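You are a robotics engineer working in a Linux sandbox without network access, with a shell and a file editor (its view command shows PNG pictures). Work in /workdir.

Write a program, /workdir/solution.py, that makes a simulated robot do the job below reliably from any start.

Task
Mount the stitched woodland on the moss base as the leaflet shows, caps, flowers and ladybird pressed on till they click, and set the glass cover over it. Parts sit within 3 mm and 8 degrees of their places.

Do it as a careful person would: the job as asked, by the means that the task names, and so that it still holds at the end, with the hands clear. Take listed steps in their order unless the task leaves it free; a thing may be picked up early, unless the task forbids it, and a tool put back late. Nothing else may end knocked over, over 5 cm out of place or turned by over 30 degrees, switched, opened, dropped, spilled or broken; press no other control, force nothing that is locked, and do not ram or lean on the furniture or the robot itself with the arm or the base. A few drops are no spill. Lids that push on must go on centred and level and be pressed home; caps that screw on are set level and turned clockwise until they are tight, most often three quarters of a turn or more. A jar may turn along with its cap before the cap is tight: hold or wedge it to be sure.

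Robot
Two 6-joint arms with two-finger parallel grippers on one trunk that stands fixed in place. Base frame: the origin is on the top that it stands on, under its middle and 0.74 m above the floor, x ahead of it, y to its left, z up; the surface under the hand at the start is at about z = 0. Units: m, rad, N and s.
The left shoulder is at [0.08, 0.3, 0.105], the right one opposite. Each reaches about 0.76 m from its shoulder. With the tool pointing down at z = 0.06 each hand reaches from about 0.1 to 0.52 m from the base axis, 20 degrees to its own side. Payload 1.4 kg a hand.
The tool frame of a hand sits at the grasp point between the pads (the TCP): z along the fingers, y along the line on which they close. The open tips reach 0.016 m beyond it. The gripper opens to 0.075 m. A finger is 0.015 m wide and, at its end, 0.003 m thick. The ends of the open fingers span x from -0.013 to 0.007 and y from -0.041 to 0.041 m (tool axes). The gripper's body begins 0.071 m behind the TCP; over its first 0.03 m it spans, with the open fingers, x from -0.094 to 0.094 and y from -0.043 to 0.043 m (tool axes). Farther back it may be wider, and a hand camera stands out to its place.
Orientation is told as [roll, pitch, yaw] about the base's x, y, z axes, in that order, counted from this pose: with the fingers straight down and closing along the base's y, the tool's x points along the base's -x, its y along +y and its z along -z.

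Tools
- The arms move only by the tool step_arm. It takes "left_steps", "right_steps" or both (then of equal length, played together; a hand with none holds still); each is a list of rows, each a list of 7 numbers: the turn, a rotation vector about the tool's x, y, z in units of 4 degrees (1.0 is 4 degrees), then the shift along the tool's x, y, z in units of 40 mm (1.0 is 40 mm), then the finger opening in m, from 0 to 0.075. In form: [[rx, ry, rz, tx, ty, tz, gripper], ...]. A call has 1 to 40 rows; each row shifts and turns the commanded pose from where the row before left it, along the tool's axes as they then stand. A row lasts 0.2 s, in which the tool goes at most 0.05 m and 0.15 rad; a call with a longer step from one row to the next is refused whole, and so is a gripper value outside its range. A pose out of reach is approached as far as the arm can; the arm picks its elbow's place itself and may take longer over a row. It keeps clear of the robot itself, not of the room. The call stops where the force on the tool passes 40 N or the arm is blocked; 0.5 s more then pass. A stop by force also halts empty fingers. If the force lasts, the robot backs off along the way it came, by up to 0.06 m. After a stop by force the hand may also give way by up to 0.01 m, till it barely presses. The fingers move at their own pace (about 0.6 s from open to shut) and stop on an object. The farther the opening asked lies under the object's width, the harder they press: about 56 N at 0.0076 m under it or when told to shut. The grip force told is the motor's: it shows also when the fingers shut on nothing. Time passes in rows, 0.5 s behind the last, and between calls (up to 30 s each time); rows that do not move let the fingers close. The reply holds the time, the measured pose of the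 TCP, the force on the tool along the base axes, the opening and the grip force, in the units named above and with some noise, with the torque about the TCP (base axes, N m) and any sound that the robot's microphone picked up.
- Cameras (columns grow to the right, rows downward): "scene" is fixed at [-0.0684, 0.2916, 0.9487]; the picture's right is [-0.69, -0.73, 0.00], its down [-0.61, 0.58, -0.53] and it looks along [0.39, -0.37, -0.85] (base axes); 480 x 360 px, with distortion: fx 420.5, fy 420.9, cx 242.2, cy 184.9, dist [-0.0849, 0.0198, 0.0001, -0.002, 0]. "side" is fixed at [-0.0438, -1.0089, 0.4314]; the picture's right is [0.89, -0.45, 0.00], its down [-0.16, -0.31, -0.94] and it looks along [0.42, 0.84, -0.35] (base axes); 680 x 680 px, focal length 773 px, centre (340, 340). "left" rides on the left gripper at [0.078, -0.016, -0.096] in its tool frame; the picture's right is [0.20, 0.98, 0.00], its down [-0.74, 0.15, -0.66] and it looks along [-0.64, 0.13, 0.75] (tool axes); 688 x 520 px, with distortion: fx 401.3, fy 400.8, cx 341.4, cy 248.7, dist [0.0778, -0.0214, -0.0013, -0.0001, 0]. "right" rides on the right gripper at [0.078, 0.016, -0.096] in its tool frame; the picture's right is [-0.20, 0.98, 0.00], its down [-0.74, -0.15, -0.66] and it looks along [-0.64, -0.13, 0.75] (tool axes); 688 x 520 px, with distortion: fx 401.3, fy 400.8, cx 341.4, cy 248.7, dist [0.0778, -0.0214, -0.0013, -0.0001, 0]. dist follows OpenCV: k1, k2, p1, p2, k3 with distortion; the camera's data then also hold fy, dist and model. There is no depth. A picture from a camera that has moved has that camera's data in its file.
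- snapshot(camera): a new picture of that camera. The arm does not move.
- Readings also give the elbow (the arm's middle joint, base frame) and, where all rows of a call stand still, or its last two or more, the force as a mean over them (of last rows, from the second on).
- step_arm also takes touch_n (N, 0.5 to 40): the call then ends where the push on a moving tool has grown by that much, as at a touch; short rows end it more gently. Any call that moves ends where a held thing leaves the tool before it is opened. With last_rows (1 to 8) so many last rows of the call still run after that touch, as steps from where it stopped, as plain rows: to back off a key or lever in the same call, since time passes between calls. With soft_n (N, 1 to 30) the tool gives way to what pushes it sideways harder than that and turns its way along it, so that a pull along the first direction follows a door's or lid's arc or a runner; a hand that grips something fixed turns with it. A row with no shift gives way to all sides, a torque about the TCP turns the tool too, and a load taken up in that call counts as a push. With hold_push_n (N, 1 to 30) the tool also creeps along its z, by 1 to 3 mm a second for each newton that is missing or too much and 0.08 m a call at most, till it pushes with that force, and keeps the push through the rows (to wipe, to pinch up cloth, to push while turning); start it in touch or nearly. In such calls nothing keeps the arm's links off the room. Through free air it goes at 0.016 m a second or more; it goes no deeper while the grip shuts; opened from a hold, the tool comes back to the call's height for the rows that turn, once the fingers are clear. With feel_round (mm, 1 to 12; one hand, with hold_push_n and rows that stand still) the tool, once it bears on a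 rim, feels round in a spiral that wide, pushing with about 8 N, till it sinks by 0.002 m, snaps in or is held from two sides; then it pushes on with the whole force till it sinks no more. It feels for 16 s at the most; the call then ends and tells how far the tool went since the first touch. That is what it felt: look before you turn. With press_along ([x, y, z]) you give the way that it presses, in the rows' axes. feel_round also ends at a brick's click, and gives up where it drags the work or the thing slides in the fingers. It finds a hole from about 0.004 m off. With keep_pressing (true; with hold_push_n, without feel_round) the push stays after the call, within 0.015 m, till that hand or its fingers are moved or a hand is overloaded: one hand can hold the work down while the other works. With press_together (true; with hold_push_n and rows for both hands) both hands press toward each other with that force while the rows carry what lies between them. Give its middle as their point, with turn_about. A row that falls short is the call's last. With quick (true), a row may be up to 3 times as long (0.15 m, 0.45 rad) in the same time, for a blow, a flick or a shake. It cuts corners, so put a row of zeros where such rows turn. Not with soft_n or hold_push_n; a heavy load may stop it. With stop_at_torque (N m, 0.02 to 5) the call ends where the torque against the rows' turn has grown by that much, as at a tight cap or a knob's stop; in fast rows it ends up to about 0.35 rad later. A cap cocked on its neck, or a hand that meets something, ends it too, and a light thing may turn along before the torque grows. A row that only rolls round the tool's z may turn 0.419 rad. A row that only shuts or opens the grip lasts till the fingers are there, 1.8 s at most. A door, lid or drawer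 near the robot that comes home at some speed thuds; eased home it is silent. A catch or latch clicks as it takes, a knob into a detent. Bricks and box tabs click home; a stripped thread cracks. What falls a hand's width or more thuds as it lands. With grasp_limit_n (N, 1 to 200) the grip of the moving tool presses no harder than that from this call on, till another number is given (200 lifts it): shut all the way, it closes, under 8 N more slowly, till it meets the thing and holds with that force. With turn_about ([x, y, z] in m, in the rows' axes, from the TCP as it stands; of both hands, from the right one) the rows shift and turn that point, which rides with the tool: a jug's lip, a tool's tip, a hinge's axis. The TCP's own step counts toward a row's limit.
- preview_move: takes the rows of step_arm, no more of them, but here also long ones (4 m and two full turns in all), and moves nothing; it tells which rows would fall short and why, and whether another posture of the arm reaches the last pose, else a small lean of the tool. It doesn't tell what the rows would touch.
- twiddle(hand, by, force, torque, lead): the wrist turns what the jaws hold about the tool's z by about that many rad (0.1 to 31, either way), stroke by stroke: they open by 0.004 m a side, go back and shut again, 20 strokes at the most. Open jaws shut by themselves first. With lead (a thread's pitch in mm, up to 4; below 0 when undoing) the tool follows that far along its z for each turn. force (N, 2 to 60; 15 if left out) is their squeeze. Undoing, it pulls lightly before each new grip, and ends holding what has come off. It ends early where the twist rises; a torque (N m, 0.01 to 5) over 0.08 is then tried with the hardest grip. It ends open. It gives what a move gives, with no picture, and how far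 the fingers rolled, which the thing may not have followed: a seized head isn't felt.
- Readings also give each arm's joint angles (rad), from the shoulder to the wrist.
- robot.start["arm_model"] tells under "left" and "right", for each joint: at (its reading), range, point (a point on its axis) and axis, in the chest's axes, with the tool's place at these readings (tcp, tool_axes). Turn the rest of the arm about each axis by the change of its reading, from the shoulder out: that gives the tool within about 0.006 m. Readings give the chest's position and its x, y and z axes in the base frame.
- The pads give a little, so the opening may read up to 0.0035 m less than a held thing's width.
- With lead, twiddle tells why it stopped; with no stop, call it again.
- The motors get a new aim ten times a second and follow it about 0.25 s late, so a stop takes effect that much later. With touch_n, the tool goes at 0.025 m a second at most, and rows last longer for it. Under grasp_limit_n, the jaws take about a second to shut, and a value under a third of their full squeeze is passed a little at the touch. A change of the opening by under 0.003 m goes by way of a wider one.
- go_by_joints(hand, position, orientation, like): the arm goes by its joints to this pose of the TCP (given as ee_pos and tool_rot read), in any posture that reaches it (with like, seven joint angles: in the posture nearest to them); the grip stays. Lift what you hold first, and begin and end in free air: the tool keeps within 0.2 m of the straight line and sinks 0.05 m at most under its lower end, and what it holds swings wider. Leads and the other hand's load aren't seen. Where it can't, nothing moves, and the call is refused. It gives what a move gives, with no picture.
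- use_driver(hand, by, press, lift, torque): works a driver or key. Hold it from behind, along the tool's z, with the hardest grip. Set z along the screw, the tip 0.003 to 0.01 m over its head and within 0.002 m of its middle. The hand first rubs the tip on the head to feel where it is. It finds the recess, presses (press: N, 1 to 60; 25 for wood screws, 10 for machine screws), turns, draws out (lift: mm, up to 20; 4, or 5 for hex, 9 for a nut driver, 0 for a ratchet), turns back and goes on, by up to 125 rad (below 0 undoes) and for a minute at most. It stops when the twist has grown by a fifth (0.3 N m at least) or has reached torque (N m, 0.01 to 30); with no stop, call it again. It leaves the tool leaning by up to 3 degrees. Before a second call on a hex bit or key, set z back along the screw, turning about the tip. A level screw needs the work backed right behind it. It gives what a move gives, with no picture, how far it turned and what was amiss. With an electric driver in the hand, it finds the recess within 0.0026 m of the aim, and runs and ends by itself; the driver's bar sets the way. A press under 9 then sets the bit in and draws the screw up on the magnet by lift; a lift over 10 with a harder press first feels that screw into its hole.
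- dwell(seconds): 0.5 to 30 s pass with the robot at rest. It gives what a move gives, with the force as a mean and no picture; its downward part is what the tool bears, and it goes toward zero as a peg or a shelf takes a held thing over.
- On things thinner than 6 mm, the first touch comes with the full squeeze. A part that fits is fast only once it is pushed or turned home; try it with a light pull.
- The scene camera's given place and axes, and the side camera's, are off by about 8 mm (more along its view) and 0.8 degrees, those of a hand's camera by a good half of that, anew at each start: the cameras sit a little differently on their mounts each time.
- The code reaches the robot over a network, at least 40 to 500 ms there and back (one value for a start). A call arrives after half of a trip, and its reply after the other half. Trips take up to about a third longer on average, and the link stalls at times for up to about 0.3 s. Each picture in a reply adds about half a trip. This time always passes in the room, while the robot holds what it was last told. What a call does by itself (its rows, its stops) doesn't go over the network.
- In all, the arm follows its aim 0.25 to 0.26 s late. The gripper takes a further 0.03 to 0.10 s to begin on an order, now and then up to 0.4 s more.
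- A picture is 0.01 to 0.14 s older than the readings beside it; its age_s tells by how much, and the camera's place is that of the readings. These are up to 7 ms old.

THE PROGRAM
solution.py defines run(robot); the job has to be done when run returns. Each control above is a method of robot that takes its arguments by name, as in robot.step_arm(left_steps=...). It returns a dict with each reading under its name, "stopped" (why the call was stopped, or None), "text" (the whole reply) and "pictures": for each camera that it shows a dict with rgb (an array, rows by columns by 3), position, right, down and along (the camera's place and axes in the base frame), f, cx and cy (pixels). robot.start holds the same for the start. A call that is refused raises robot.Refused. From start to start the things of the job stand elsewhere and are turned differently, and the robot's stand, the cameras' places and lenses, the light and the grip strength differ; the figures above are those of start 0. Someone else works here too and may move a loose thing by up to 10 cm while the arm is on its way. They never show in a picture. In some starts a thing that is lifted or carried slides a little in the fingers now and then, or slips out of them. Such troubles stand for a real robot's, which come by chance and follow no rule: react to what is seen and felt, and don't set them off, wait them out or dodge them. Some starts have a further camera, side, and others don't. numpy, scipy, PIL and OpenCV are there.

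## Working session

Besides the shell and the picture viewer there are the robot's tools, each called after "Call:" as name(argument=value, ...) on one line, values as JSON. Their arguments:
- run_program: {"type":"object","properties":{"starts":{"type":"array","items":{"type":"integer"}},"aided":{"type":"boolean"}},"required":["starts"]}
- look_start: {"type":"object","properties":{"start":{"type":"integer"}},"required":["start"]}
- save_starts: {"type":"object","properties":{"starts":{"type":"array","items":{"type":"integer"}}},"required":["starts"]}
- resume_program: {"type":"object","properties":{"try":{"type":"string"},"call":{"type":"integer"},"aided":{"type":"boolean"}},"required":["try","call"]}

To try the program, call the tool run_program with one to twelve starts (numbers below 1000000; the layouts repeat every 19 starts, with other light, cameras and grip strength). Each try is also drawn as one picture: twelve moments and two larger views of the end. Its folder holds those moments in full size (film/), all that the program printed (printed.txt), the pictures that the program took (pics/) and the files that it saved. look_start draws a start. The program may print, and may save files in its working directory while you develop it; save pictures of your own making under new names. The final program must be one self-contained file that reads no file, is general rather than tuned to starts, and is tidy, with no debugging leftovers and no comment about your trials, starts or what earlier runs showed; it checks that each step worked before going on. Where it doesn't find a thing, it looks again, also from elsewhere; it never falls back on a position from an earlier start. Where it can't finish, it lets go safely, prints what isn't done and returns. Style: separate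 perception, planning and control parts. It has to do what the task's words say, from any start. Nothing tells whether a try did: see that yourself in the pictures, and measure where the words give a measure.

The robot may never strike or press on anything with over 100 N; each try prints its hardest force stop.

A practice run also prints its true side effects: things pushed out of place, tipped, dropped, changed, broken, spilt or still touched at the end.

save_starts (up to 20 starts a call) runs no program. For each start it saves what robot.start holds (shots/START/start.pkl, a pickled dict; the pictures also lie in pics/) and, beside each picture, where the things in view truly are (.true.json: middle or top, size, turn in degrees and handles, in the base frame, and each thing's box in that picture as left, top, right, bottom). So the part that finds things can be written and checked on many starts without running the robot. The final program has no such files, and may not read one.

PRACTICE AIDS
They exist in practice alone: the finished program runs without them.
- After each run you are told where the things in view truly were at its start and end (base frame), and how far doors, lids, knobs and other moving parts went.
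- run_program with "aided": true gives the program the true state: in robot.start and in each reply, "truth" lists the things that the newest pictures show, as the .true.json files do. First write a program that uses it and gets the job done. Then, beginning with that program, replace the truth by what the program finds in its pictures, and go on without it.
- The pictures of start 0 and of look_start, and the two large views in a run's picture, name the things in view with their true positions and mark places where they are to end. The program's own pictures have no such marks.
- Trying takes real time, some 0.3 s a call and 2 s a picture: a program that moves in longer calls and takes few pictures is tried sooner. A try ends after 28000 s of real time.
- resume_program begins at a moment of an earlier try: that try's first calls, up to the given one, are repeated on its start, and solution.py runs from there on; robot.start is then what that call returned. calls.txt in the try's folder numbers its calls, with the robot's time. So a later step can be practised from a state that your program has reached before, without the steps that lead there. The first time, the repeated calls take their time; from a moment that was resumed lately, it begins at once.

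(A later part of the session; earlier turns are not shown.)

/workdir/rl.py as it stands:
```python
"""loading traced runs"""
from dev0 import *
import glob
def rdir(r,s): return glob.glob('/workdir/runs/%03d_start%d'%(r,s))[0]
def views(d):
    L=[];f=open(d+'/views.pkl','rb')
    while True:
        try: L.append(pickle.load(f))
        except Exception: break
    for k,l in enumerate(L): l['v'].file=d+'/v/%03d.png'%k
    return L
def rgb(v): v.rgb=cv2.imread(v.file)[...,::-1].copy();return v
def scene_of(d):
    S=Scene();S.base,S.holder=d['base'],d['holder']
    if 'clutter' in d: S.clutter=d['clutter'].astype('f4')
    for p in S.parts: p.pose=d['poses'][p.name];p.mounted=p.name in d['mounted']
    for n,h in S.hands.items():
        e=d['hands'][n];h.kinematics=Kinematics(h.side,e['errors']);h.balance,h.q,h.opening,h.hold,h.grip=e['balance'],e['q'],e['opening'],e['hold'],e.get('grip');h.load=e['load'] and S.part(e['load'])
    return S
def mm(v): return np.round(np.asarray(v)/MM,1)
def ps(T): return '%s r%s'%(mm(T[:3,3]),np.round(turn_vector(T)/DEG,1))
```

View /workdir/v/a.png

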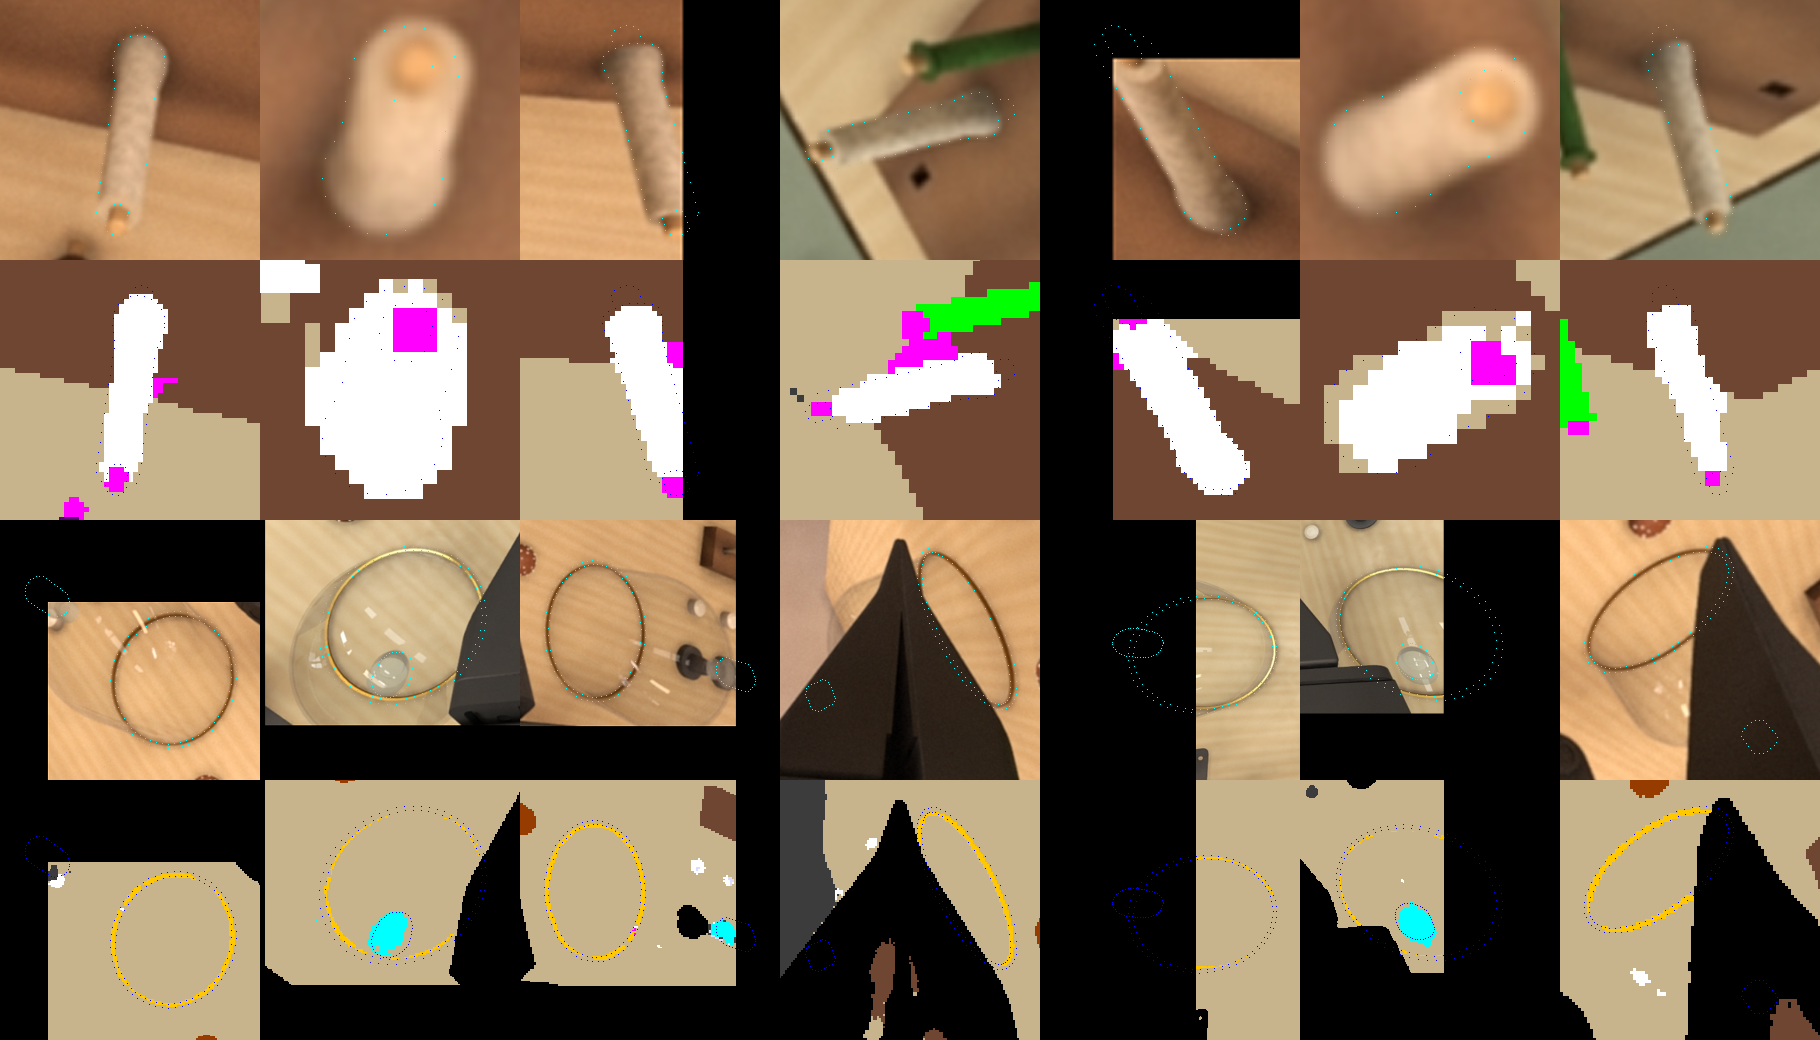

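```bash
cd /workdir && ls -la nn | head -40; cat nn/lab3.py; cat nn/train.py
```

```text
total 2606292
drwxr-xr-x  2 agent agent      4096 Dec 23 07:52 .
drwxr-xr-x 13 agent agent      4096 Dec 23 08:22 ..
-rw-r--r--  1 agent agent       424 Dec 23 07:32 chain1.sh
-rw-r--r--  1 agent agent      2117 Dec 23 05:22 edge.py
-rw-r--r--  1 agent agent      7706 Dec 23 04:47 lab1.py
-rw-r--r--  1 agent agent      2654 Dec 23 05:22 lab2.py
-rw-r--r--  1 agent agent      6292 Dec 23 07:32 lab3.py
-rw-r--r--  1 agent agent      4499 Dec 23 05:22 label.py
-rw-r--r--  1 agent agent       625 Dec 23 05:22 pack.py
-rw-r--r--  1 agent agent  12452684 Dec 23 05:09 poses2.pkl
-rw-r--r--  1 agent agent      2341 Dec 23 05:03 poses2.py
-rw-r--r--  1 agent agent      2010 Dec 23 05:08 poses2b.py
-rw-r--r--  1 agent agent 957365760 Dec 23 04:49 real1.u8
-rw-r--r--  1 agent agent 779916800 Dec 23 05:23 real2.u8
-rw-r--r--  1 agent agent 815692800 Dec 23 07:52 real3.u8
-rw-r--r--  1 agent agent 100624721 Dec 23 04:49 sprites.pkl
-rw-r--r--  1 agent agent      7954 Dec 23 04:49 sprites.py
-rw-r--r--  1 agent agent      8707 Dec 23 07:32 train.py
-rw-r--r--  1 agent agent    378983 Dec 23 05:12 w1.pkl
-rw-r--r--  1 agent agent    378983 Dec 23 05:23 w2.pkl
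-rw-r--r--  1 agent agent    640203 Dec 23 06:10 w3.pkl
-rw-r--r--  1 agent agent    640203 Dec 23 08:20 w4.pkl
-rw-r--r--  1 agent agent    640203 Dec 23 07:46 w4a.pkl
"""python3 nn/lab3.py OUT run start [maxn] : self-label a traced, aided run"""
import sys;sys.path.insert(0,'/workdir/nn')
from label import *
from rl import *
from tt import true_base
fixed=np.array([[.06,s*.3,z,.045] for s in(1,-1) for z in(.03,.07,.11,.15)]+[[-.32*max(z-.06,0),0,z,.042] for z in np.arange(.02,.5,.03)])
KIT=make_kit()
def poses_of(t,sh,W,n=24):
    out=[]
    for az in np.arange(n if t['tilt']>1 else 1)*2*np.pi/n:
        R=turn_z(az)@turn_y(t['tilt']*DEG);c=R@turn_z(np.arange(360)*DEG);R=c[abs(wrap(heading(c)-t['yaw']*DEG)).argmin()]
        if abs(wrap(heading(R)-t['yaw']*DEG))<.1 or sh.is_round: out.append(W@shift(t['centre'])@R@shift(-sh.middle))
    return np.array(out)
def hits(v,sh,P):
    pr=[(m,c.mean(0)+.33*np.ptp(c,axis=0)*w) for m,c in sh.pieces for w in (X,-X,Y,-Y,Z,-Z,0*Z)];m,p=(np.array(c) for c in zip(*pr));s=v.material_at(v.project(apply(P,p)))
    return (s==m).sum(1)+np.isin(s,m).sum(1)*.5+(s>4).sum(1)*.5+(s==4).sum(1)*.4
def keep_list(L,thr):
    K=[];seen={}
    for k,l in enumerate(L):
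        if not os.path.exists(l['v'].file): continue
        a=cv2.imread(l['v'].file,cv2.IMREAD_REDUCED_COLOR_4)[:75].astype(np.int16);P=seen.setdefault(l['v'].hand,[])
        if all(abs(a-p).mean()>thr for p in P[-25:]): P.append(a);K.append(k)
    return K
def label(l,v,W,moss,sy):
    S=scene_of(l['state']);T=l['truth'];B=true_base(T);S.holder=W@shift([.337,sy-.035,0]);S.base=W@B if B is not None else label.base;label.base=S.base
    for n,h in S.hands.items(): h.kinematics=label.kin[n]
    own=S.hands[v.hand];oh=S.other(own);own.q=v.q;v.pose=own.tool@own.kinematics.mount
    RDo=ball_depth(v,placed(own.tool,hand_balls(own.side,v.opening)[:-1]),.002);ob=replace(oh,load=None).balls(oh.q);nl=sum(map(len,LINK_BALLS))
    RDh=np.minimum(RDo,ball_depth(v,ob[:-nl],.007));RDl=ball_depth(v,np.vstack([ob[-nl:],fixed,placed(own.kinematics.frames(v.q)[0],LINK_BALLS[0])]),.012);RD=np.minimum(RDh,RDl)
    p=match_moss(v,S.base,moss);A=np.eye(4) if p is None else v.pose@inverse(p);S.base=A@S.base
    net=v.labels.repeat(2,0).repeat(2,1);v.doubt=.05;items=[];unsure=[];lost=np.zeros((520,688),bool);cand=[]
    for t in T:
        ps_=[p for p in KIT if abs(t['size'][2]-p.shape.height)<.0007 and abs(t['size'][0]-np.ptp(p.shape.corners[:,0]))<.0035]
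        if ps_:
            Wt=A@W if norm(apply(W,np.array(t['centre']))-S.base[:3,3])<.14 else W
            c=[(p,poses_of(t,p.shape,Wt)) for p in ps_];c=[(p,P,hits(v,p.shape,P)) for p,P in c if len(P)]
            if c:
                p,P,h=max(c,key=lambda c:c[2].max()-(0 if S.part(c[0].name).pose is None else 20*min(norm(S.part(c[0].name).middle-t['centre']),.1)));cand.append((p,P[h.argmax()],t))
    for p in S.parts:
        if p.pose is not None and p.shape.kind in('ladybird','flower') and not any(c[0].shape.kind==p.shape.kind and (c[0].name==p.name or norm(c[1][:3,3]-p.pose[:3,3])<.02) for c in cand):
            hd=[h for h in S.hands.values() if h.load is p];cand.append((p,hd[0].tool@hd[0].hold if hd else p.pose,None))
    known=set()
    for p,g,t in cand:
        sh=p.shape
        if not v.contains(v.project(apply(g,sh.corners)),-20).any(): continue
        if sh.kind=='cover': f=fit_pose(sh,[v],g,np.array([3,3,2,.5,.5,1]),reaches=(5,3,2));items.append((sh,f));unsure+=[(sh,f,1.5)]*int(agreement(sh,[v],f)<.5);continue
        r=1.5+min(t['tilt'],40)/8 if t else 4
        f=fit_pose(sh,[v],g,np.array([2,2,2,r,r,r]),reaches=(5,3,1.5));a=agreement(sh,[v],f);f2=gfit(sh,[v],f,np.array([1,1,1,r/2,r/2,r/2]),reaches=(1.2,.8));g2=gscore(sh,[v],f2)
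        if a>.5 or (a>.3 and g2>.6): items.append((sh,f2));known.add(p.name)
        elif t and (t['tilt']<8 or a>.25): items.append((sh,f2 if a>.15 else g));unsure.append((*items[-1],1 if a>.25 else 2.5))
        else: lost|=hull(v,apply(g,sh.middle)+unit(np.random.normal(size=(150,3)))*(norm(sh.corners-sh.middle,axis=1).max()+.004))
    g=ground(v,S,sy,None,W);P,D=paint_parts(v,S,items);f=g['f'];L=np.full_like(net,BG);free=RD>8
    L[er(g['base'],3)&(free|(net==3))&~((net==4)&di(~free,25)&(g['gb']<.15))]=3;L[er(g['hold'],4)&(net==2)]=2;L[g['open']&er(net==1,1)]=1
    b=cv2.GaussianBlur(f,(0,0),1.3)+6;dark=(f.max(-1)<80)&(abs(np.log(b[...,0]/b[...,1])-.06)<.16)&(abs(np.log(b[...,1]/b[...,2])-.08)<.17);L[(RDh<9)&(net==4)&(dark|(RDo<9)|er(net==4,4))&(L!=3)]=4
    m=(P>0);amb=RDh<D+.01;ok=m&(~amb|(net==P)|(net!=4)&~dark);L[m&~ok&~((net==4)&dark)]=IGN;L[ok]=P[ok];L[ok&(net==4)&dark]=IGN
    L[di(m,2)&(RDl<cv2.erode(D,np.ones((5,5))))&(net!=L)]=IGN
    for sh,pose,w in unsure:
        k=int(w*MM*400/norm(apply(pose,sh.middle)-v.eye)+1.5);z=di(hull(v,apply(pose,sh.corners)),k);K=cv2.getStructuringElement(2,(2*k+1,)*2)
        L[z&(cv2.dilate(P,K)!=cv2.erode(P,K))&(L!=4)]=IGN
    L[lost&(L!=4)]=IGN
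    for name,ms in(('ladybird',(20,17)),('blue flower',(23,)),('white flower',(22,))):
        if name not in known: L[di(er(np.isin(net,ms)&~di(m,3),1),9)&~m&(g['x']<.62)]=IGN
    return L
if __name__=='__main__':
    d=rdir(int(sys.argv[2]),int(sys.argv[3]));L=views(d);K=keep_list(L,float(os.environ.get('THR',9)));print(len(K),'of',len(L),flush=True)
    if len(sys.argv)>4: K=[K[i] for i in np.linspace(0,len(K)-1,int(sys.argv[4])).astype(int)]
    end=L[-1]['state'];first=next(l for l in L if l['state']['base'] is not None);B0=next(true_base(l['truth']) for l in L[L.index(first)::-1]+L if true_base(l['truth']) is not None)
    W=first['state']['base']@inverse(B0);label.base=first['state']['base'];label.kin={n:h.kinematics for n,h in scene_of(end).hands.items()}
    moss=pickle.load(open(d+'/cache.pkl' if os.path.exists(d+'/cache.pkl') else 'cache/%s.pkl'%sys.argv[3],'rb'))['moss']
    import json,glob;sy=[t['centre'][1] for l in L for t in l['truth'] if t['name']=='tall toadstool stalk'][0]
    out=open(sys.argv[1],'ab');show=[]
    for i,k in enumerate(K):
        l=L[k];v=rgb(l['v']);v.rgb=np.clip(v.rgb*end['hands'][v.hand]['balance']+.5,0,255).astype(np.uint8);v.balance=np.ones(3,'f4');v.__dict__.pop('segments',None)
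        lab=label(l,v,W,moss,sy);out.write(np.dstack([v.rgb,lab]).tobytes())
        if i%max(len(K)//12,1)==0: show+=[v.rgb[:330,100:580,::-1],PAL[lab][:330,100:580,::-1]]
        v.rgb=v.F=None;v.__dict__.pop('segments',None)
    mont(show[:24],'v/lab.png',6,.62)
"""python3 nn/train.py OUT STEPS LR INIT|- real files(name:weight)..."""
import sys;sys.path.insert(0,'/workdir')
from dev0 import *
from numpy.lib.stride_tricks import sliding_window_view as swv
import ctypes;ctypes.CDLL('libc.so.6').mallopt(-3,1<<30);ctypes.CDLL('libc.so.6').mallopt(-1,1<<30)
rng=np.random.default_rng();f32=np.float32;N=96;K=24
LAY=[(3,12,24),(1,96,32),(3,32,32),(1,128,48),(3,48,48),(1,192,40),(3,40,40),(1,40,48),(3,48,32),(3,32,24),(3,24,32),(3,48,48),(3,40,40),(3,48,48),(3,32,32),(1,32,K)]
ORDER=[0,1,2,3,4,11,5,6,12,7,13,8,14,9,10,15]
LUT=(np.log(np.arange(256)+16.)-4.8).astype(f32);MIX=np.array([[.6,.6,.6],[3,-3,0],[0,3,-3]],f32)
def prep(rgb): return cv2.transform(cv2.LUT(rgb,LUT),MIX)
def cols(x):
    n,h,w,c=x.shape;p=np.zeros((n,h+2,w+2,c),f32);p[:,1:-1,1:-1]=x
    return swv(p,(3,3,c),(1,2,3)).reshape(-1,9*c)
def s2d(x): n,h,w,c=x.shape;return x.reshape(n,h//2,2,w//2,2*c).swapaxes(2,3).reshape(n,h//2,w//2,4*c)
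def d2s(x): n,h,w,c=x.shape;return x.reshape(n,h,w,2,c//2).swapaxes(2,3).reshape(n,2*h,2*w,c//4)
def up(x): return x.repeat(2,2).repeat(2,1)
def dn(g): g=g[:,::2]+g[:,1::2];return g[:,:,::2]+g[:,:,1::2]
def net(W,x,G=None):
    T={}
    def L(i,x,relu=True):
        c=cols(x) if LAY[i][0]==3 else x.reshape(-1,x.shape[-1]);y=c@W[i][:-1];y+=W[i][-1]
        if relu: np.maximum(y,0,out=y)
        if G: T[i]=(c,y if relu else None)
        return y.reshape(*x.shape[:3],-1)
    def B(i,g):
        c,y=T[i];s=g.shape;g=g.reshape(-1,s[-1])
        if y is not None: g=g*(y>0)
        G[i][:-1]+=c.T@g;G[i][-1]+=np.ones(len(g),f32)@g;k,ci,co=LAY[i]
        if i: return (g@W[i][:-1].T if k==1 else cols(g.reshape(s))@W[i][:-1].reshape(9,ci,co)[::-1].swapaxes(1,2).reshape(-1,ci)).reshape(*s[:3],-1)
    R=lambda i,x:x+L(i,x);RB=lambda i,g:g+B(i,g)
    a=L(0,s2d(x));b=R(2,L(1,s2d(a)));c=R(11,R(4,L(3,s2d(b))));d=R(12,R(6,L(5,s2d(c))))
    out=L(15,L(10,a+up(L(9,R(14,b+up(L(8,R(13,c+up(L(7,d))))))))),False)
    def back(g):
        ga=B(10,B(15,g));gb=RB(14,B(9,dn(ga)));gc=RB(13,B(8,dn(gb)));gd=B(7,dn(gc))
        gc+=d2s(B(5,RB(6,RB(12,gd))));gb+=d2s(B(3,RB(4,RB(11,gc))));ga+=d2s(B(1,RB(2,gb)));B(0,ga)
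    return out,back
HARD=np.zeros((256,K),f32);HARD[:K]=np.eye(K)/4
def grad(out,lab):
    z=np.ascontiguousarray(out.reshape(-1,K).T);z-=z.max(0);np.maximum(z,-30,out=z);p=np.exp(z,out=z);p/=p.sum(0)
    l=s2d(lab[...,None]).reshape(-1,4).T;i=np.arange(p.shape[1]);g=p*((l!=255).sum(0)*.25).astype(f32);loss=0
    for r in l:
        k=r<K;g[r[k],i[k]]-=.25;loss-=np.log(p[r[k],i[k]]).sum()/4
    for code,S in((24,[0,1,2,3,4]),(25,[0,4])):
        w=((l==code).sum(0)*.25).astype(f32);g[S]-=p[S]*(w/p[S].sum(0))
    pl=((l>4)&(l<K)).any(0);g*=np.maximum(np.where(pl,f32(1),f32(.4)),np.minimum(20*p[5:].sum(0),1))
    return np.ascontiguousarray(g.T).reshape(out.shape),loss/len(i)
class Data:
    def __init__(s,files):
        s.R=[np.memmap(f.split(':')[0],np.uint8,'r').reshape(-1,520,688,4) for f in files];w=np.array([float(f.split(':')[1]) for f in files]);s.w=w/w.sum();s.info={}
        s.S=[(a[1],cv2.imdecode(a[2],0)) for a in pickle.load(open('/workdir/nn/sprites.pkl','rb'))]
    def get(s):
        U=rng.uniform;r=rng.choice(len(s.R),p=s.w);k=rng.integers(len(s.R[r]));R=np.asarray(s.R[r][k])
        if (r,k) not in s.info:
            q=R[::4,::4];t=q[(q[...,3]==1)&(q[...,0]>=q[...,1])][:,:3];t=np.median(t,0) if len(t)>50 else np.array([180,153,117.])
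            if t[0]>250: t=np.maximum(t,t[2]*np.array([1.45,1.27,1]))
            s.info[r,k]=(t/[225,188,140],[rng.permutation(np.argwhere(q[...,3]==c))[:12]*4 for c in np.unique(q[...,3]) if 4<c<K for _ in range({8:5,16:2,6:2,5:2,9:2}.get(c,1))])
        gain,spots=s.info[r,k];real=len(spots) and U()<.68;n=N if U()<.6 else int(N*U(.7,1.4))
        for _ in range(3):
            y,x=rng.choice(spots[rng.integers(len(spots))])-n//2+rng.integers(-30,30,2) if real else (rng.integers(-20,540-n),rng.integers(-20,708-n))
            y,x=min(max(y,0),520-n),min(max(x,0),688-n);C=R[y:y+n,x:x+n];l=C[::12,::12,3]
            if real or ((l==4)|(l==255)).mean()<.7 and ((l==1).mean()<.97 or U()<.5): break
        im=C[...,:3].astype(f32);lab=C[...,3].copy()
        if n!=N: im=cv2.resize(im,(N,N));lab=cv2.resize(lab,(N,N),interpolation=cv2.INTER_NEAREST_EXACT)
        sig=U(.3,1.);noise=np.empty((N,N,3),f32);cv2.randn(noise.reshape(N,-1),0,1);noise=cv2.GaussianBlur(noise+noise[...,:1]*f32(U(0,1.5)),(3,3),U(.3,.7));grain=noise*f32(U(0,3.5));gain=gain*np.exp(rng.normal(-.03,.1))
        def over(rgb,a,shadow):
            nonlocal im
            if shadow:
                sh=cv2.resize(cv2.GaussianBlur(cv2.warpAffine(a,np.array([[.25,0,U(-1,1)-.37],[0,.25,U(-1,1)-.37]]),(N//4,N//4)),(0,0),U(.4,2.5)),(N,N));im*=(1-f32(shadow)*sh)[...,None]
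            a=a[...,None];im=im*(1-a)+rgb+grain*a
        if U()<.07:
            rad=U(50,300);an=U(0,7);asp=U(.25,1);yy,xx=np.mgrid[:N,:N].astype(f32)-f32(U(10,86));t=U(0,7)
            u=xx*f32(np.cos(an))+yy*f32(np.sin(an))+f32(rad*np.cos(t));v=(yy*f32(np.cos(an))-xx*f32(np.sin(an)))/f32(asp)+f32(rad*np.sin(t));h=np.hypot(u,v)+.01;d=(h-rad)*h/(np.hypot(u,v/asp)+.01);w=rad/94*1.5
            a=cv2.GaussianBlur(np.clip(w+.5-abs(d),0,1),(0,0),sig);sh=U(.6,1.05)+U(0,.6)*np.exp(-(d/w*1.5)**2)*(.5+.5*np.sin(u/rad*5+an))**2;hz=U(0,.3)
            over(((a*sh)[...,None]*([165,112,30]*gain)*(1-hz)+a[...,None]*hz*170*gain).astype(f32),a,U(0,.4));lab[abs(d)<w]=6
        c=U(15,81,2);sc=np.exp(U(np.log(.7),np.log(3.8)))/3
        for j in range(rng.choice([0,0,0,1] if real else [0,1,1,2,2,3,4])):
            S,Ls=s.S[rng.integers(len(s.S))];h,w=S.shape[:2];z=sc*U(.85,1.15);c=U(10,86,2) if U()<.6 else c+rng.normal(0,50*sc,2)
            M=cv2.getRotationMatrix2D((0,0),U(0,360),z);M[:,2]=c-M[:,:2]@[w/2,h*U(.1,.9)]
            if z<.8: S=cv2.GaussianBlur(S,(0,0),.35/z)
            P=cv2.GaussianBlur(cv2.warpAffine(S,M,(N,N)).astype(f32),(0,0),sig);M[:,2]-=M[:,:2]@[.25,.25];M[:,:2]/=2;l=cv2.warpAffine(Ls,M,(N,N),flags=cv2.INTER_NEAREST)
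            over(P[...,:3]*(1.275*gain).astype(f32),np.ascontiguousarray(P[...,3])/255,U(0,.55) if U()<.7 else 0);lab=np.where(l>0,l,lab)
        if not real and U()<.25:
            F=np.asarray(s.R[0][rng.integers(len(s.R[0]))])[150:350,240:440]
            for j in range(rng.integers(1,3)):
                M=cv2.getRotationMatrix2D((0,0),U(0,360),U(.6,1.3));M[:,2]=c+rng.normal(0,22,2)-M[:,:2]@[100,60];a=cv2.GaussianBlur(cv2.warpAffine((F[...,3]==4).astype(f32),M,(N,N)),(0,0),sig+.3)
                over(cv2.warpAffine(cv2.erode(F[...,:3],None),M,(N,N))*a[...,None],a,U(0,.4));lab[a>.5]=4
        if U()<.3 and im.mean()>50: im=im*cv2.resize(np.exp(-U(0,.6)-U(0,.5)*rng.random((3,3,1))).astype(f32)**np.array([U(.9,1.05),U(.9,1),U(1,1.2)],f32),(N,N),interpolation=cv2.INTER_CUBIC)
        if U()<.25: im=cv2.GaussianBlur(im,(0,0),U(.4,1.))
        m=np.eye(3)+(np.eye(3)-1/3)*rng.normal(0,.05);m=m*np.exp(rng.normal(0,.11)+rng.normal(0,.018,3))[:,None]
        im=cv2.transform(im,np.c_[m,np.full(3,rng.normal(0,4))])+noise[::-1]*f32(max(U(-2,3),0));im=np.clip(im,0,255).astype(np.uint8)
        if U()<.5: im,lab=im[::-1],lab[::-1]
        if U()<.5: im,lab=im[:,::-1],lab[:,::-1]
        if U()<.5: im,lab=im.swapaxes(0,1),lab.T
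        return np.ascontiguousarray(im),lab
def ortho(g):
    x=g/(norm(g)+1e-12);t=x.shape[0]>x.shape[1];x=x.T if t else x
    for _ in range(5): a=x@x.T;x=3.4445*x+(-4.775*a+2.0315*a@a)@x
    return x.T if t else x
def grow(W): return W if len(W)==len(LAY) else W[:11]+[rng.normal(0,.002,(k*k*a+1,b)).astype(f32) for k,a,b in LAY[11:15]]+W[11:]
if __name__=='__main__':
    name,steps,lr0,init=sys.argv[1],int(sys.argv[2]),float(sys.argv[3]),sys.argv[4];D=Data(sys.argv[5:])
    W=grow(pickle.load(open(init,'rb'))) if init!='-' else [np.vstack([rng.normal(0,(1.2/(k*k*a))**.5,(k*k*a,b)),np.zeros(b)]).astype(f32) for k,a,b in LAY]
    Mo=[w*0 for w in W];V=[w*0 for w in W];t0=time.time();acc=[]
    for it in range(1,steps+1):
        G=[w*0 for w in W]
        for mb in range(8):
            b=[D.get() for _ in range(2)];out,back=net(W,np.array([prep(x[0]) for x in b]),G);g,l=grad(out,np.array([x[1] for x in b]));back(g);acc.append(l)
        lr=lr0*min(it/100,1,(steps-it+1)/steps/.7);gn=np.sqrt(sum((g*g).sum() for g in G))
        for i,(w,g,m,v) in enumerate(zip(W,G,Mo,V)):
            g/=gn;m+=.08*(g-m);v+=.01*(g*g-v);u=m/(np.sqrt(v/(1-.99**it))+1e-9)
            if i<len(W)-1: u[:-1]=ortho((.92*m+.08*g)[:-1])*(.25*max(w.shape)**.5)
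            else: u*=2
            w[:-1]*=1-lr*.03;w-=lr*u
        if it%250==0 or it==20: print(it,round(time.time()-t0),np.mean(acc).round(4),flush=True);acc=[];pickle.dump(W,open(name,'wb'))
```

```bash
cd /workdir; ls; wc -l src/*.py; ls runs | tail -20; ls nn; ps aux | grep python | head
```

```text
CC.pkl
FREE.pkl
PP.pkl
S.npy
__pycache__
build.py
cache
cal1.pkl
cal1.py
cal2.py
cal3.py
cal4.py
cal5.py
cal6.py
calm.py
close.py
dev0.py
devrun.py
dry.py
fake.py
frozen1
kin.py
lib0.py
mont.py
nn
ov.py
pics
plot.py
rl.py
runs
shots
sol.py
solution.py
src
start0
sub.py
surv.py
sv.py
sv2.py
t1.py
t10.py
t11.py
t12.py
t13.py
t2.py
t3.py
t4.py
t5.py
t6.py
t7.py
t8.py
t9.py
t_aim.py
t_aim2.py
t_aim3.py
t_aim4.py
t_aim5.py
t_aim6.py
t_aim7.py
t_aim8.py
t_b.py
t_cal.py
t_find.py
t_free.py
t_g.py
t_g2.py
t_h.py
t_hit.py
t_inf.py
t_l0.py
t_l1.py
t_mv.py
t_q.py
t_route.py
t_seg.py
t_terms.py
t_tip.py
t_w.py
tmp
topmap.py
traces.py
truth.py
ts.py
tt.py
tv.sh
v
vis0.py
vw.py
    21 src/00_head.py
   121 src/10_geometry.py
   165 src/20_arm_model.py
   228 src/30_kit.py
   144 src/35_scene.py
    78 src/38_segmenter.py
   118 src/40_views.py
   213 src/45_calibration.py
   242 src/50_parts.py
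   155 src/52_surroundings.py
   179 src/60_paths.py
   281 src/62_grips.py
   241 src/70_arm.py
   145 src/75_watching.py
   207 src/80_skills.py
   129 src/90_job.py
  1450 src/99_weights.py
  4117 total
007_start7
008_start3
008_start7
009_start7
010_start7
011_start0
011_start1
011_start5
012_start0
012_start1
012_start5
013_start0
013_start2
013_start3
014_start0
014_start10
014_start15
014_start2
014_start8
014_start9
chain1.sh
edge.py
lab1.py
lab2.py
lab3.py
label.py
pack.py
poses2.pkl
poses2.py
poses2b.py
real1.u8
real2.u8
real3.u8
sprites.pkl
sprites.py
train.py
w1.pkl
w2.pkl
w3.pkl
w4.pkl
w4a.pkl
agent     6337  0.0  0.0   4320  2660 ?        S    08:23   0:00 grep python
```

```bash
cd /workdir; cat src/00_head.py src/10_geometry.py src/30_kit.py
```

```text
"""Mounts the stitched woodland on its moss base and sets the glass cover over it.

The file is in six parts: geometry, models of the robot and the kit, perception, planning,
control, and the job itself.  Lengths are in metres, angles in radians, poses are 4x4 matrices.
"""
import base64
import io
import itertools
import zlib
from contextlib import suppress
from dataclasses import dataclass, replace
from functools import cached_property, lru_cache

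import cv2
import numpy as np
from numpy.lib.stride_tricks import sliding_window_view
from scipy.ndimage import distance_transform_edt
from scipy.sparse.csgraph import dijkstra
from scipy.spatial import ConvexHull
from scipy.spatial.distance import cdist

# =============================================================================================
# Geometry
# =============================================================================================

MM = 1e-3
DEG = np.pi / 180
X, Y, Z = np.eye(3)
norm = np.linalg.norm


def unit(v):
    return v / np.maximum(norm(v, axis=-1, keepdims=True), 1e-12)


def wrap(angle):
    return (angle + np.pi) % (2 * np.pi) - np.pi


def shift(v):
    """Pure translation(s)."""
    v = np.asarray(v, float)
    pose = np.tile(np.eye(4), v.shape[:-1] + (1, 1))
    pose[..., :3, 3] = v
    return pose


def _axis_turn(i, j, angle):
    angle = np.asarray(angle, float)
    pose = np.tile(np.eye(4), angle.shape + (1, 1))
    pose[..., i, i] = pose[..., j, j] = np.cos(angle)
    pose[..., j, i] = np.sin(angle)
    pose[..., i, j] = -pose[..., j, i]
    return pose


def turn_x(angle):
    return _axis_turn(1, 2, angle)


def turn_y(angle):
    return _axis_turn(2, 0, angle)


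def turn_z(angle):
    return _axis_turn(0, 1, angle)


def turn(vector):
    """Pure rotation from a rotation vector."""
    pose = np.eye(4)
    pose[:3, :3] = cv2.Rodrigues(np.array(vector, float))[0]
    return pose


def turn_vector(pose):
    return cv2.Rodrigues(np.ascontiguousarray(pose[:3, :3]))[0].ravel()


def turn_onto(a, b):
    """The shortest rotation that takes direction a to direction b."""
    axis = np.cross(a, b)
    angle = np.arctan2(norm(axis), a @ b)
    if norm(axis) < 1e-9:
        axis = np.cross(a, X if abs(a[0]) < 0.9 else Y)
    return turn(unit(axis) * angle)


def angle_between(a, b):
    return np.arccos(np.clip(np.sum(unit(a) * unit(b), -1), -1, 1))


def inverse(pose):
    out = np.zeros_like(pose)
    out[..., :3, :3] = np.swapaxes(pose[..., :3, :3], -1, -2)
    out[..., :3, 3:] = -out[..., :3, :3] @ pose[..., :3, 3:]
    out[..., 3, 3] = 1
    return out


def apply(pose, points):
    """Transforms a point or an (n, 3) array of points by a pose or a batch of poses."""
    points = np.asarray(points)
    if points.ndim == 1:
        return pose[..., :3, :3] @ points + pose[..., :3, 3]
    return points @ np.swapaxes(pose[..., :3, :3], -1, -2) + pose[..., None, :3, 3]


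def about(point, rotation):
    """A rotation whose axis passes through the point."""
    return shift(point) @ rotation @ shift(-np.asarray(point, float))


def heading(pose):
    return np.arctan2(pose[..., 1, 0], pose[..., 0, 0])


def least_squares(residuals, start, rounds=8, step=1e-4):
    """Damped Gauss-Newton with numeric derivatives, for unknowns scaled to about one."""
    x = np.array(start, float)
    r = residuals(x)
    for _ in range(rounds):
        slope = np.stack([(residuals(x + d) - r) / step for d in np.eye(len(x)) * step], 1)
        move = -np.linalg.solve(slope.T @ slope + 1e-9 * np.eye(len(x)), slope.T @ r)
        for share in (1.0, 0.3, 0.1):
            trial = residuals(x + share * move)
            if trial @ trial < r @ r:
                break
        else:
            break
        gain = r @ r - trial @ trial
        x, r = x + share * move, trial
        if gain < 1e-3:
            break
    return x


def soften(residual, scale):
    """Reshapes residuals so that their squares follow a Cauchy loss, which discounts outliers."""
    return np.sign(residual) * scale * np.sqrt(np.log1p((residual / scale) ** 2))


# =============================================================================================
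# Models: the kit
# =============================================================================================

# The base's frame lies on the moss, x to the right and y to the back as seen from its name plate.
BASE_HEIGHT, PLINTH_HEIGHT, HOLDER_HEIGHT = 0.034, 0.018, 0.018
BASE_RADIUS, MOSS_RADIUS, COVER_RADIUS = 0.106, 0.089, 0.094
SOCKETS = MM * np.array([[-50.2, 8.4, 0], [-55.7, -41.3, 0], [0.2, 32.7, 0], [-23.1, -20.1, 0],
                         [17.6, -18.7, 0], [59.1, -1.5, 0], [41.7, -52.3, 0], [-45.1, 52.1, 0],
                         [44.3, 45.1, 0], [-10.3, -58.7, 0]])
FIRST_SLOT = 7
HOLDER_SIZE = np.array([0.226, 0.270])
PEG_LENGTH = 12 * MM

MATERIALS = ("other", "table", "holder", "base", "robot", "knob", "brass", "wood", "stalk", "stem",
             "collar", "dark frond", "light frond", "nut", "husk", "shell", "snail", "red", "brown",
             "yellow", "ladybird", "calyx", "white", "blue")
MATERIAL = {name: index for index, name in enumerate(MATERIALS)}
OTHER, TABLE, HOLDER, BASE, ROBOT = range(5)


def lathe(material, *profile):
    """A convex, round piece from (radius, z) pairs in mm."""
    angles = np.arange(24) * np.pi / 12
    return MATERIAL[material], MM * np.array([[r * np.cos(a), r * np.sin(a), z]
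                                              for r, z in profile for a in angles])


def slab(material, *corners):
    """A convex piece from (x, y, z) corners in mm, mirrored in y."""
    return MATERIAL[material], MM * np.array([[x, s * y, z] for x, y, z in corners for s in (1, -1)])


def block(material, *corners):
    """A convex piece from (x, y, z) corners in mm, mirrored in x and y."""
    return slab(material, *[(s * x, y, z) for x, y, z in corners for s in (1, -1)])


def dome(material, radius, wall, height):
    return lathe(material, (radius, 0), *[(radius * np.cos(a), wall + (height - wall) * np.sin(a))
                                          for a in np.linspace(0, np.pi / 2, 7)])


@dataclass(eq=False)
class Shape:
    """A stack of convex pieces (material, corners); its frame is at its foot, with z up."""
    kind: str
    pieces: list

    @cached_property
    def corners(self):
        return np.vstack([corners for _, corners in self.pieces])

    @cached_property
    def height(self):
        return self.corners[:, 2].max()

    @property
    def middle(self):
        return Z * self.height / 2

    @property
    def has_peg(self):
        return self.pieces[0][0] == MATERIAL["wood"]

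    @property
    def is_round(self):
        return self.kind not in ("fern", "snail")

    @property
    def weight(self):
        """In N, as far as the arms feel it."""
        return 2.5 if self.kind == "cover" else 0.0

    @cached_property
    def without_peg(self):
        return Shape(self.kind, self.pieces[self.has_peg:])

    @cached_property
    def rests(self):
        """The ways in which the shape can rest on level ground, the upright one first."""
        tilts = {"fern": [0, 93], "snail": [0, 90, -90], "acorn": [0, 92], "stalk": [0, 93],
                 "stem": [0, 90], "cover": [0], "flower": [0, 66, 170]}.get(self.kind, [0, 90, 180])
        turns = turn_x(np.array(tilts) * DEG)
        return shift(-Z * apply(turns, self.corners)[..., 2:].min(1)) @ turns

    def spins(self, loose=False):
        """The turns about its own axis that leave the shape as it is.

        With loose, also those that closing fingers undo.
        """
        if self.is_round:
            return turn_z(np.arange(24) * np.pi / 12)
        slack = np.array([0, -7, 7, -14, 14] if loose else [0]) * DEG
        return turn_z(np.r_[slack, slack + np.pi] if self.kind == "fern" else slack)

    def nearest_alike(self, seat, pose):
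        """Of the poses in which the shape looks as it does at the seat, the nearest to the pose."""
        if self.is_round:
            upright = turn_onto(pose[:3, 2], seat[:3, 2]) @ pose
            return seat @ turn_z(heading(inverse(seat) @ upright))
        return max(seat @ self.spins(), key=lambda alike: alike[:3, 0] @ pose[:3, 0])

    @cached_property
    def hulls(self):
        return [ConvexHull(corners) for _, corners in self.pieces]

    def gaps(self, balls):
        """How far at least each ball, given in the shape's frame, is from the shape."""
        return np.min([(balls[:, :3] @ hull.equations[:, :3].T + hull.equations[:, 3]).max(1)
                       for hull in self.hulls], 0) - balls[:, 3]

    @cached_property
    def balls(self):
        """A few balls that together fill the shape and stand out from it only a little."""
        balls = []
        for (_, corners), hull in zip(self.pieces, self.hulls):
            pitch = max(1.5 * MM, (hull.volume / 900) ** (1 / 3))
            axes = [np.linspace(low, high, 2 * int((high - low) / pitch / 2) + 3)
                    for low, high in zip(corners.min(0), corners.max(0))]
            points = np.vstack([np.stack(np.meshgrid(*axes), -1).reshape(-1, 3), corners])
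            depth = -(points @ hull.equations[:, :3].T + hull.equations[:, 3]).max(1)
            points, radii = points[depth > -1e-6], depth[depth > -1e-6] + 0.6 * pitch
            covers = cdist(points, points) < radii[:, None] + 0.6 * pitch
            while covers.size:
                best = covers.sum(1).argmax()
                balls.append([*points[best], radii[best]])
                covers = covers[:, ~covers[best]]
        return np.array(balls)


ROUND_PEG = lathe("wood", (3, 0), (4, 1), (4, 12))
FLAT_PEG = block("wood", (6.2, 1.8, 0), (7, 2.5, 0.8), (7, 2.5, 12))


def stud(height):
    return lathe("wood", (3, height - 7), (3, height - 1), (2.1, height))


def stalk_shape(height):
    return Shape("stalk", [ROUND_PEG, lathe("stalk", (8.3, 12), (8.5, 14), (8.2, 17), (6.7, 25)),
                           lathe("stalk", (6.7, 25), (6.5, height - 7)), stud(height)])


def stem_shape(height):
    return Shape("stem", [ROUND_PEG, lathe("stem", (7, 12), (7, 15), (4.9, 18)),
                          lathe("stem", (4.9, 18), (4.9, height - 11)),
                          lathe("stem", (4.9, height - 11), (6.6, height - 8.7), (6.6, height - 7)),
                          stud(height)])


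def fern_shape(frond, height):
    return Shape("fern", [
        FLAT_PEG,
        block("collar", (8.2, 4.2, 12), (10, 4.4, 13.7), (8.4, 6, 13.7), (10, 4.4, 22.6),
              (8.4, 6, 22.6), (8.2, 4.2, 24.3)),
        block(frond, (2.5, 2, 24.3), (8, 2.5, 31), (15, 0.5, 35), (2.5, 2.3, height - 6),
              (1, 1, height))])


def acorn_shape():
    return Shape("acorn", [ROUND_PEG, lathe("husk", (6.2, 12), (9.7, 17), (9.7, 24)),
                           lathe("nut", (8.4, 24), (8.4, 32), (6.3, 38.8), (1.2, 42))])


def snail_shape():
    return Shape("snail", [
        FLAT_PEG,
        slab("snail", (-20, 0.5, 14), (-14, 2, 12), (-13, 4.5, 14.7), (-10, 2, 18), (0, 4, 12),
             (0, 7, 15.3), (4, 3, 19), (14, 3, 12), (14, 5.6, 15.3), (15, 2.5, 18), (20, 1.5, 15.3)),
        slab("shell", (-11.7, 3.5, 26), (-10.8, 3.5, 30), (-8, 3.5, 33.7), (-3.5, 3.3, 35.8),
             (2, 3.3, 34.8), (5.8, 3.3, 31.3), (7.3, 3.3, 27.5), (-1, 3.3, 20), (-4.5, 3.5, 19),
             (-8.5, 3.5, 19.8), (-11, 3.5, 22.3), (-7, 6.7, 23), (-7, 6.7, 29), (0, 6.7, 31),
             (3, 6.7, 27))])


def cap_shape(colour, radius, height, *more):
    return Shape("cap", [dome(colour, radius, 8, height), *more])


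def flower_shape(colour):
    return Shape("flower", [lathe("calyx", (8.7, 0), (12, 10.5)),
                            lathe(colour, (12, 10.5), (14.3, 12.5), (11, 14.5), (3.5, 17))])


def ladybird_shape():
    return Shape("ladybird", [lathe("ladybird", (9, 0), (9, 7.5), (7.6, 10.3), (4.5, 12.6),
                                    (0, 13.3))])


def cover_shape():
    return Shape("cover", [dome("other", 95, 90, 148),
                           lathe("knob", (9, 156), (13.5, 160), (13.5, 177), (8, 181))])


@dataclass(eq=False)
class Part:
    name: str
    shape: Shape
    seat: object = None              # a socket's index, or the name of the part it is pressed on
    pose: np.ndarray = None
    mounted: bool = False
    failures: int = 0

    @property
    def middle(self):
        return apply(self.pose, self.shape.middle)


def make_kit():
    """The parts in the order of the leaflet."""
    return [Part("inner acorn", acorn_shape(), 3), Part("outer acorn", acorn_shape(), 6),
            Part("snail", snail_shape(), 9),
            Part("short stalk", stalk_shape(45), 4), Part("medium stalk", stalk_shape(65), 0),
            Part("tall stalk", stalk_shape(87), 2),
            Part("tall fern", fern_shape("dark frond", 99), 7),
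            Part("short fern", fern_shape("light frond", 81), 8),
            Part("short stem", stem_shape(53), 1), Part("tall stem", stem_shape(79), 5),
            Part("yellow cap", cap_shape("yellow", 17, 17.5), "short stalk"),
            Part("white flower", flower_shape("white"), "short stem"),
            Part("brown cap", cap_shape("brown", 21, 20), "medium stalk"),
            Part("blue flower", flower_shape("blue"), "tall stem"),
            Part("red cap", cap_shape("red", 26, 23, lathe("brass", (2.2, 23), (2.2, 26.2), (1.4, 27))),
                 "tall stalk"),
            Part("ladybird", ladybird_shape(), "red cap"),
            Part("cover", cover_shape())]
```

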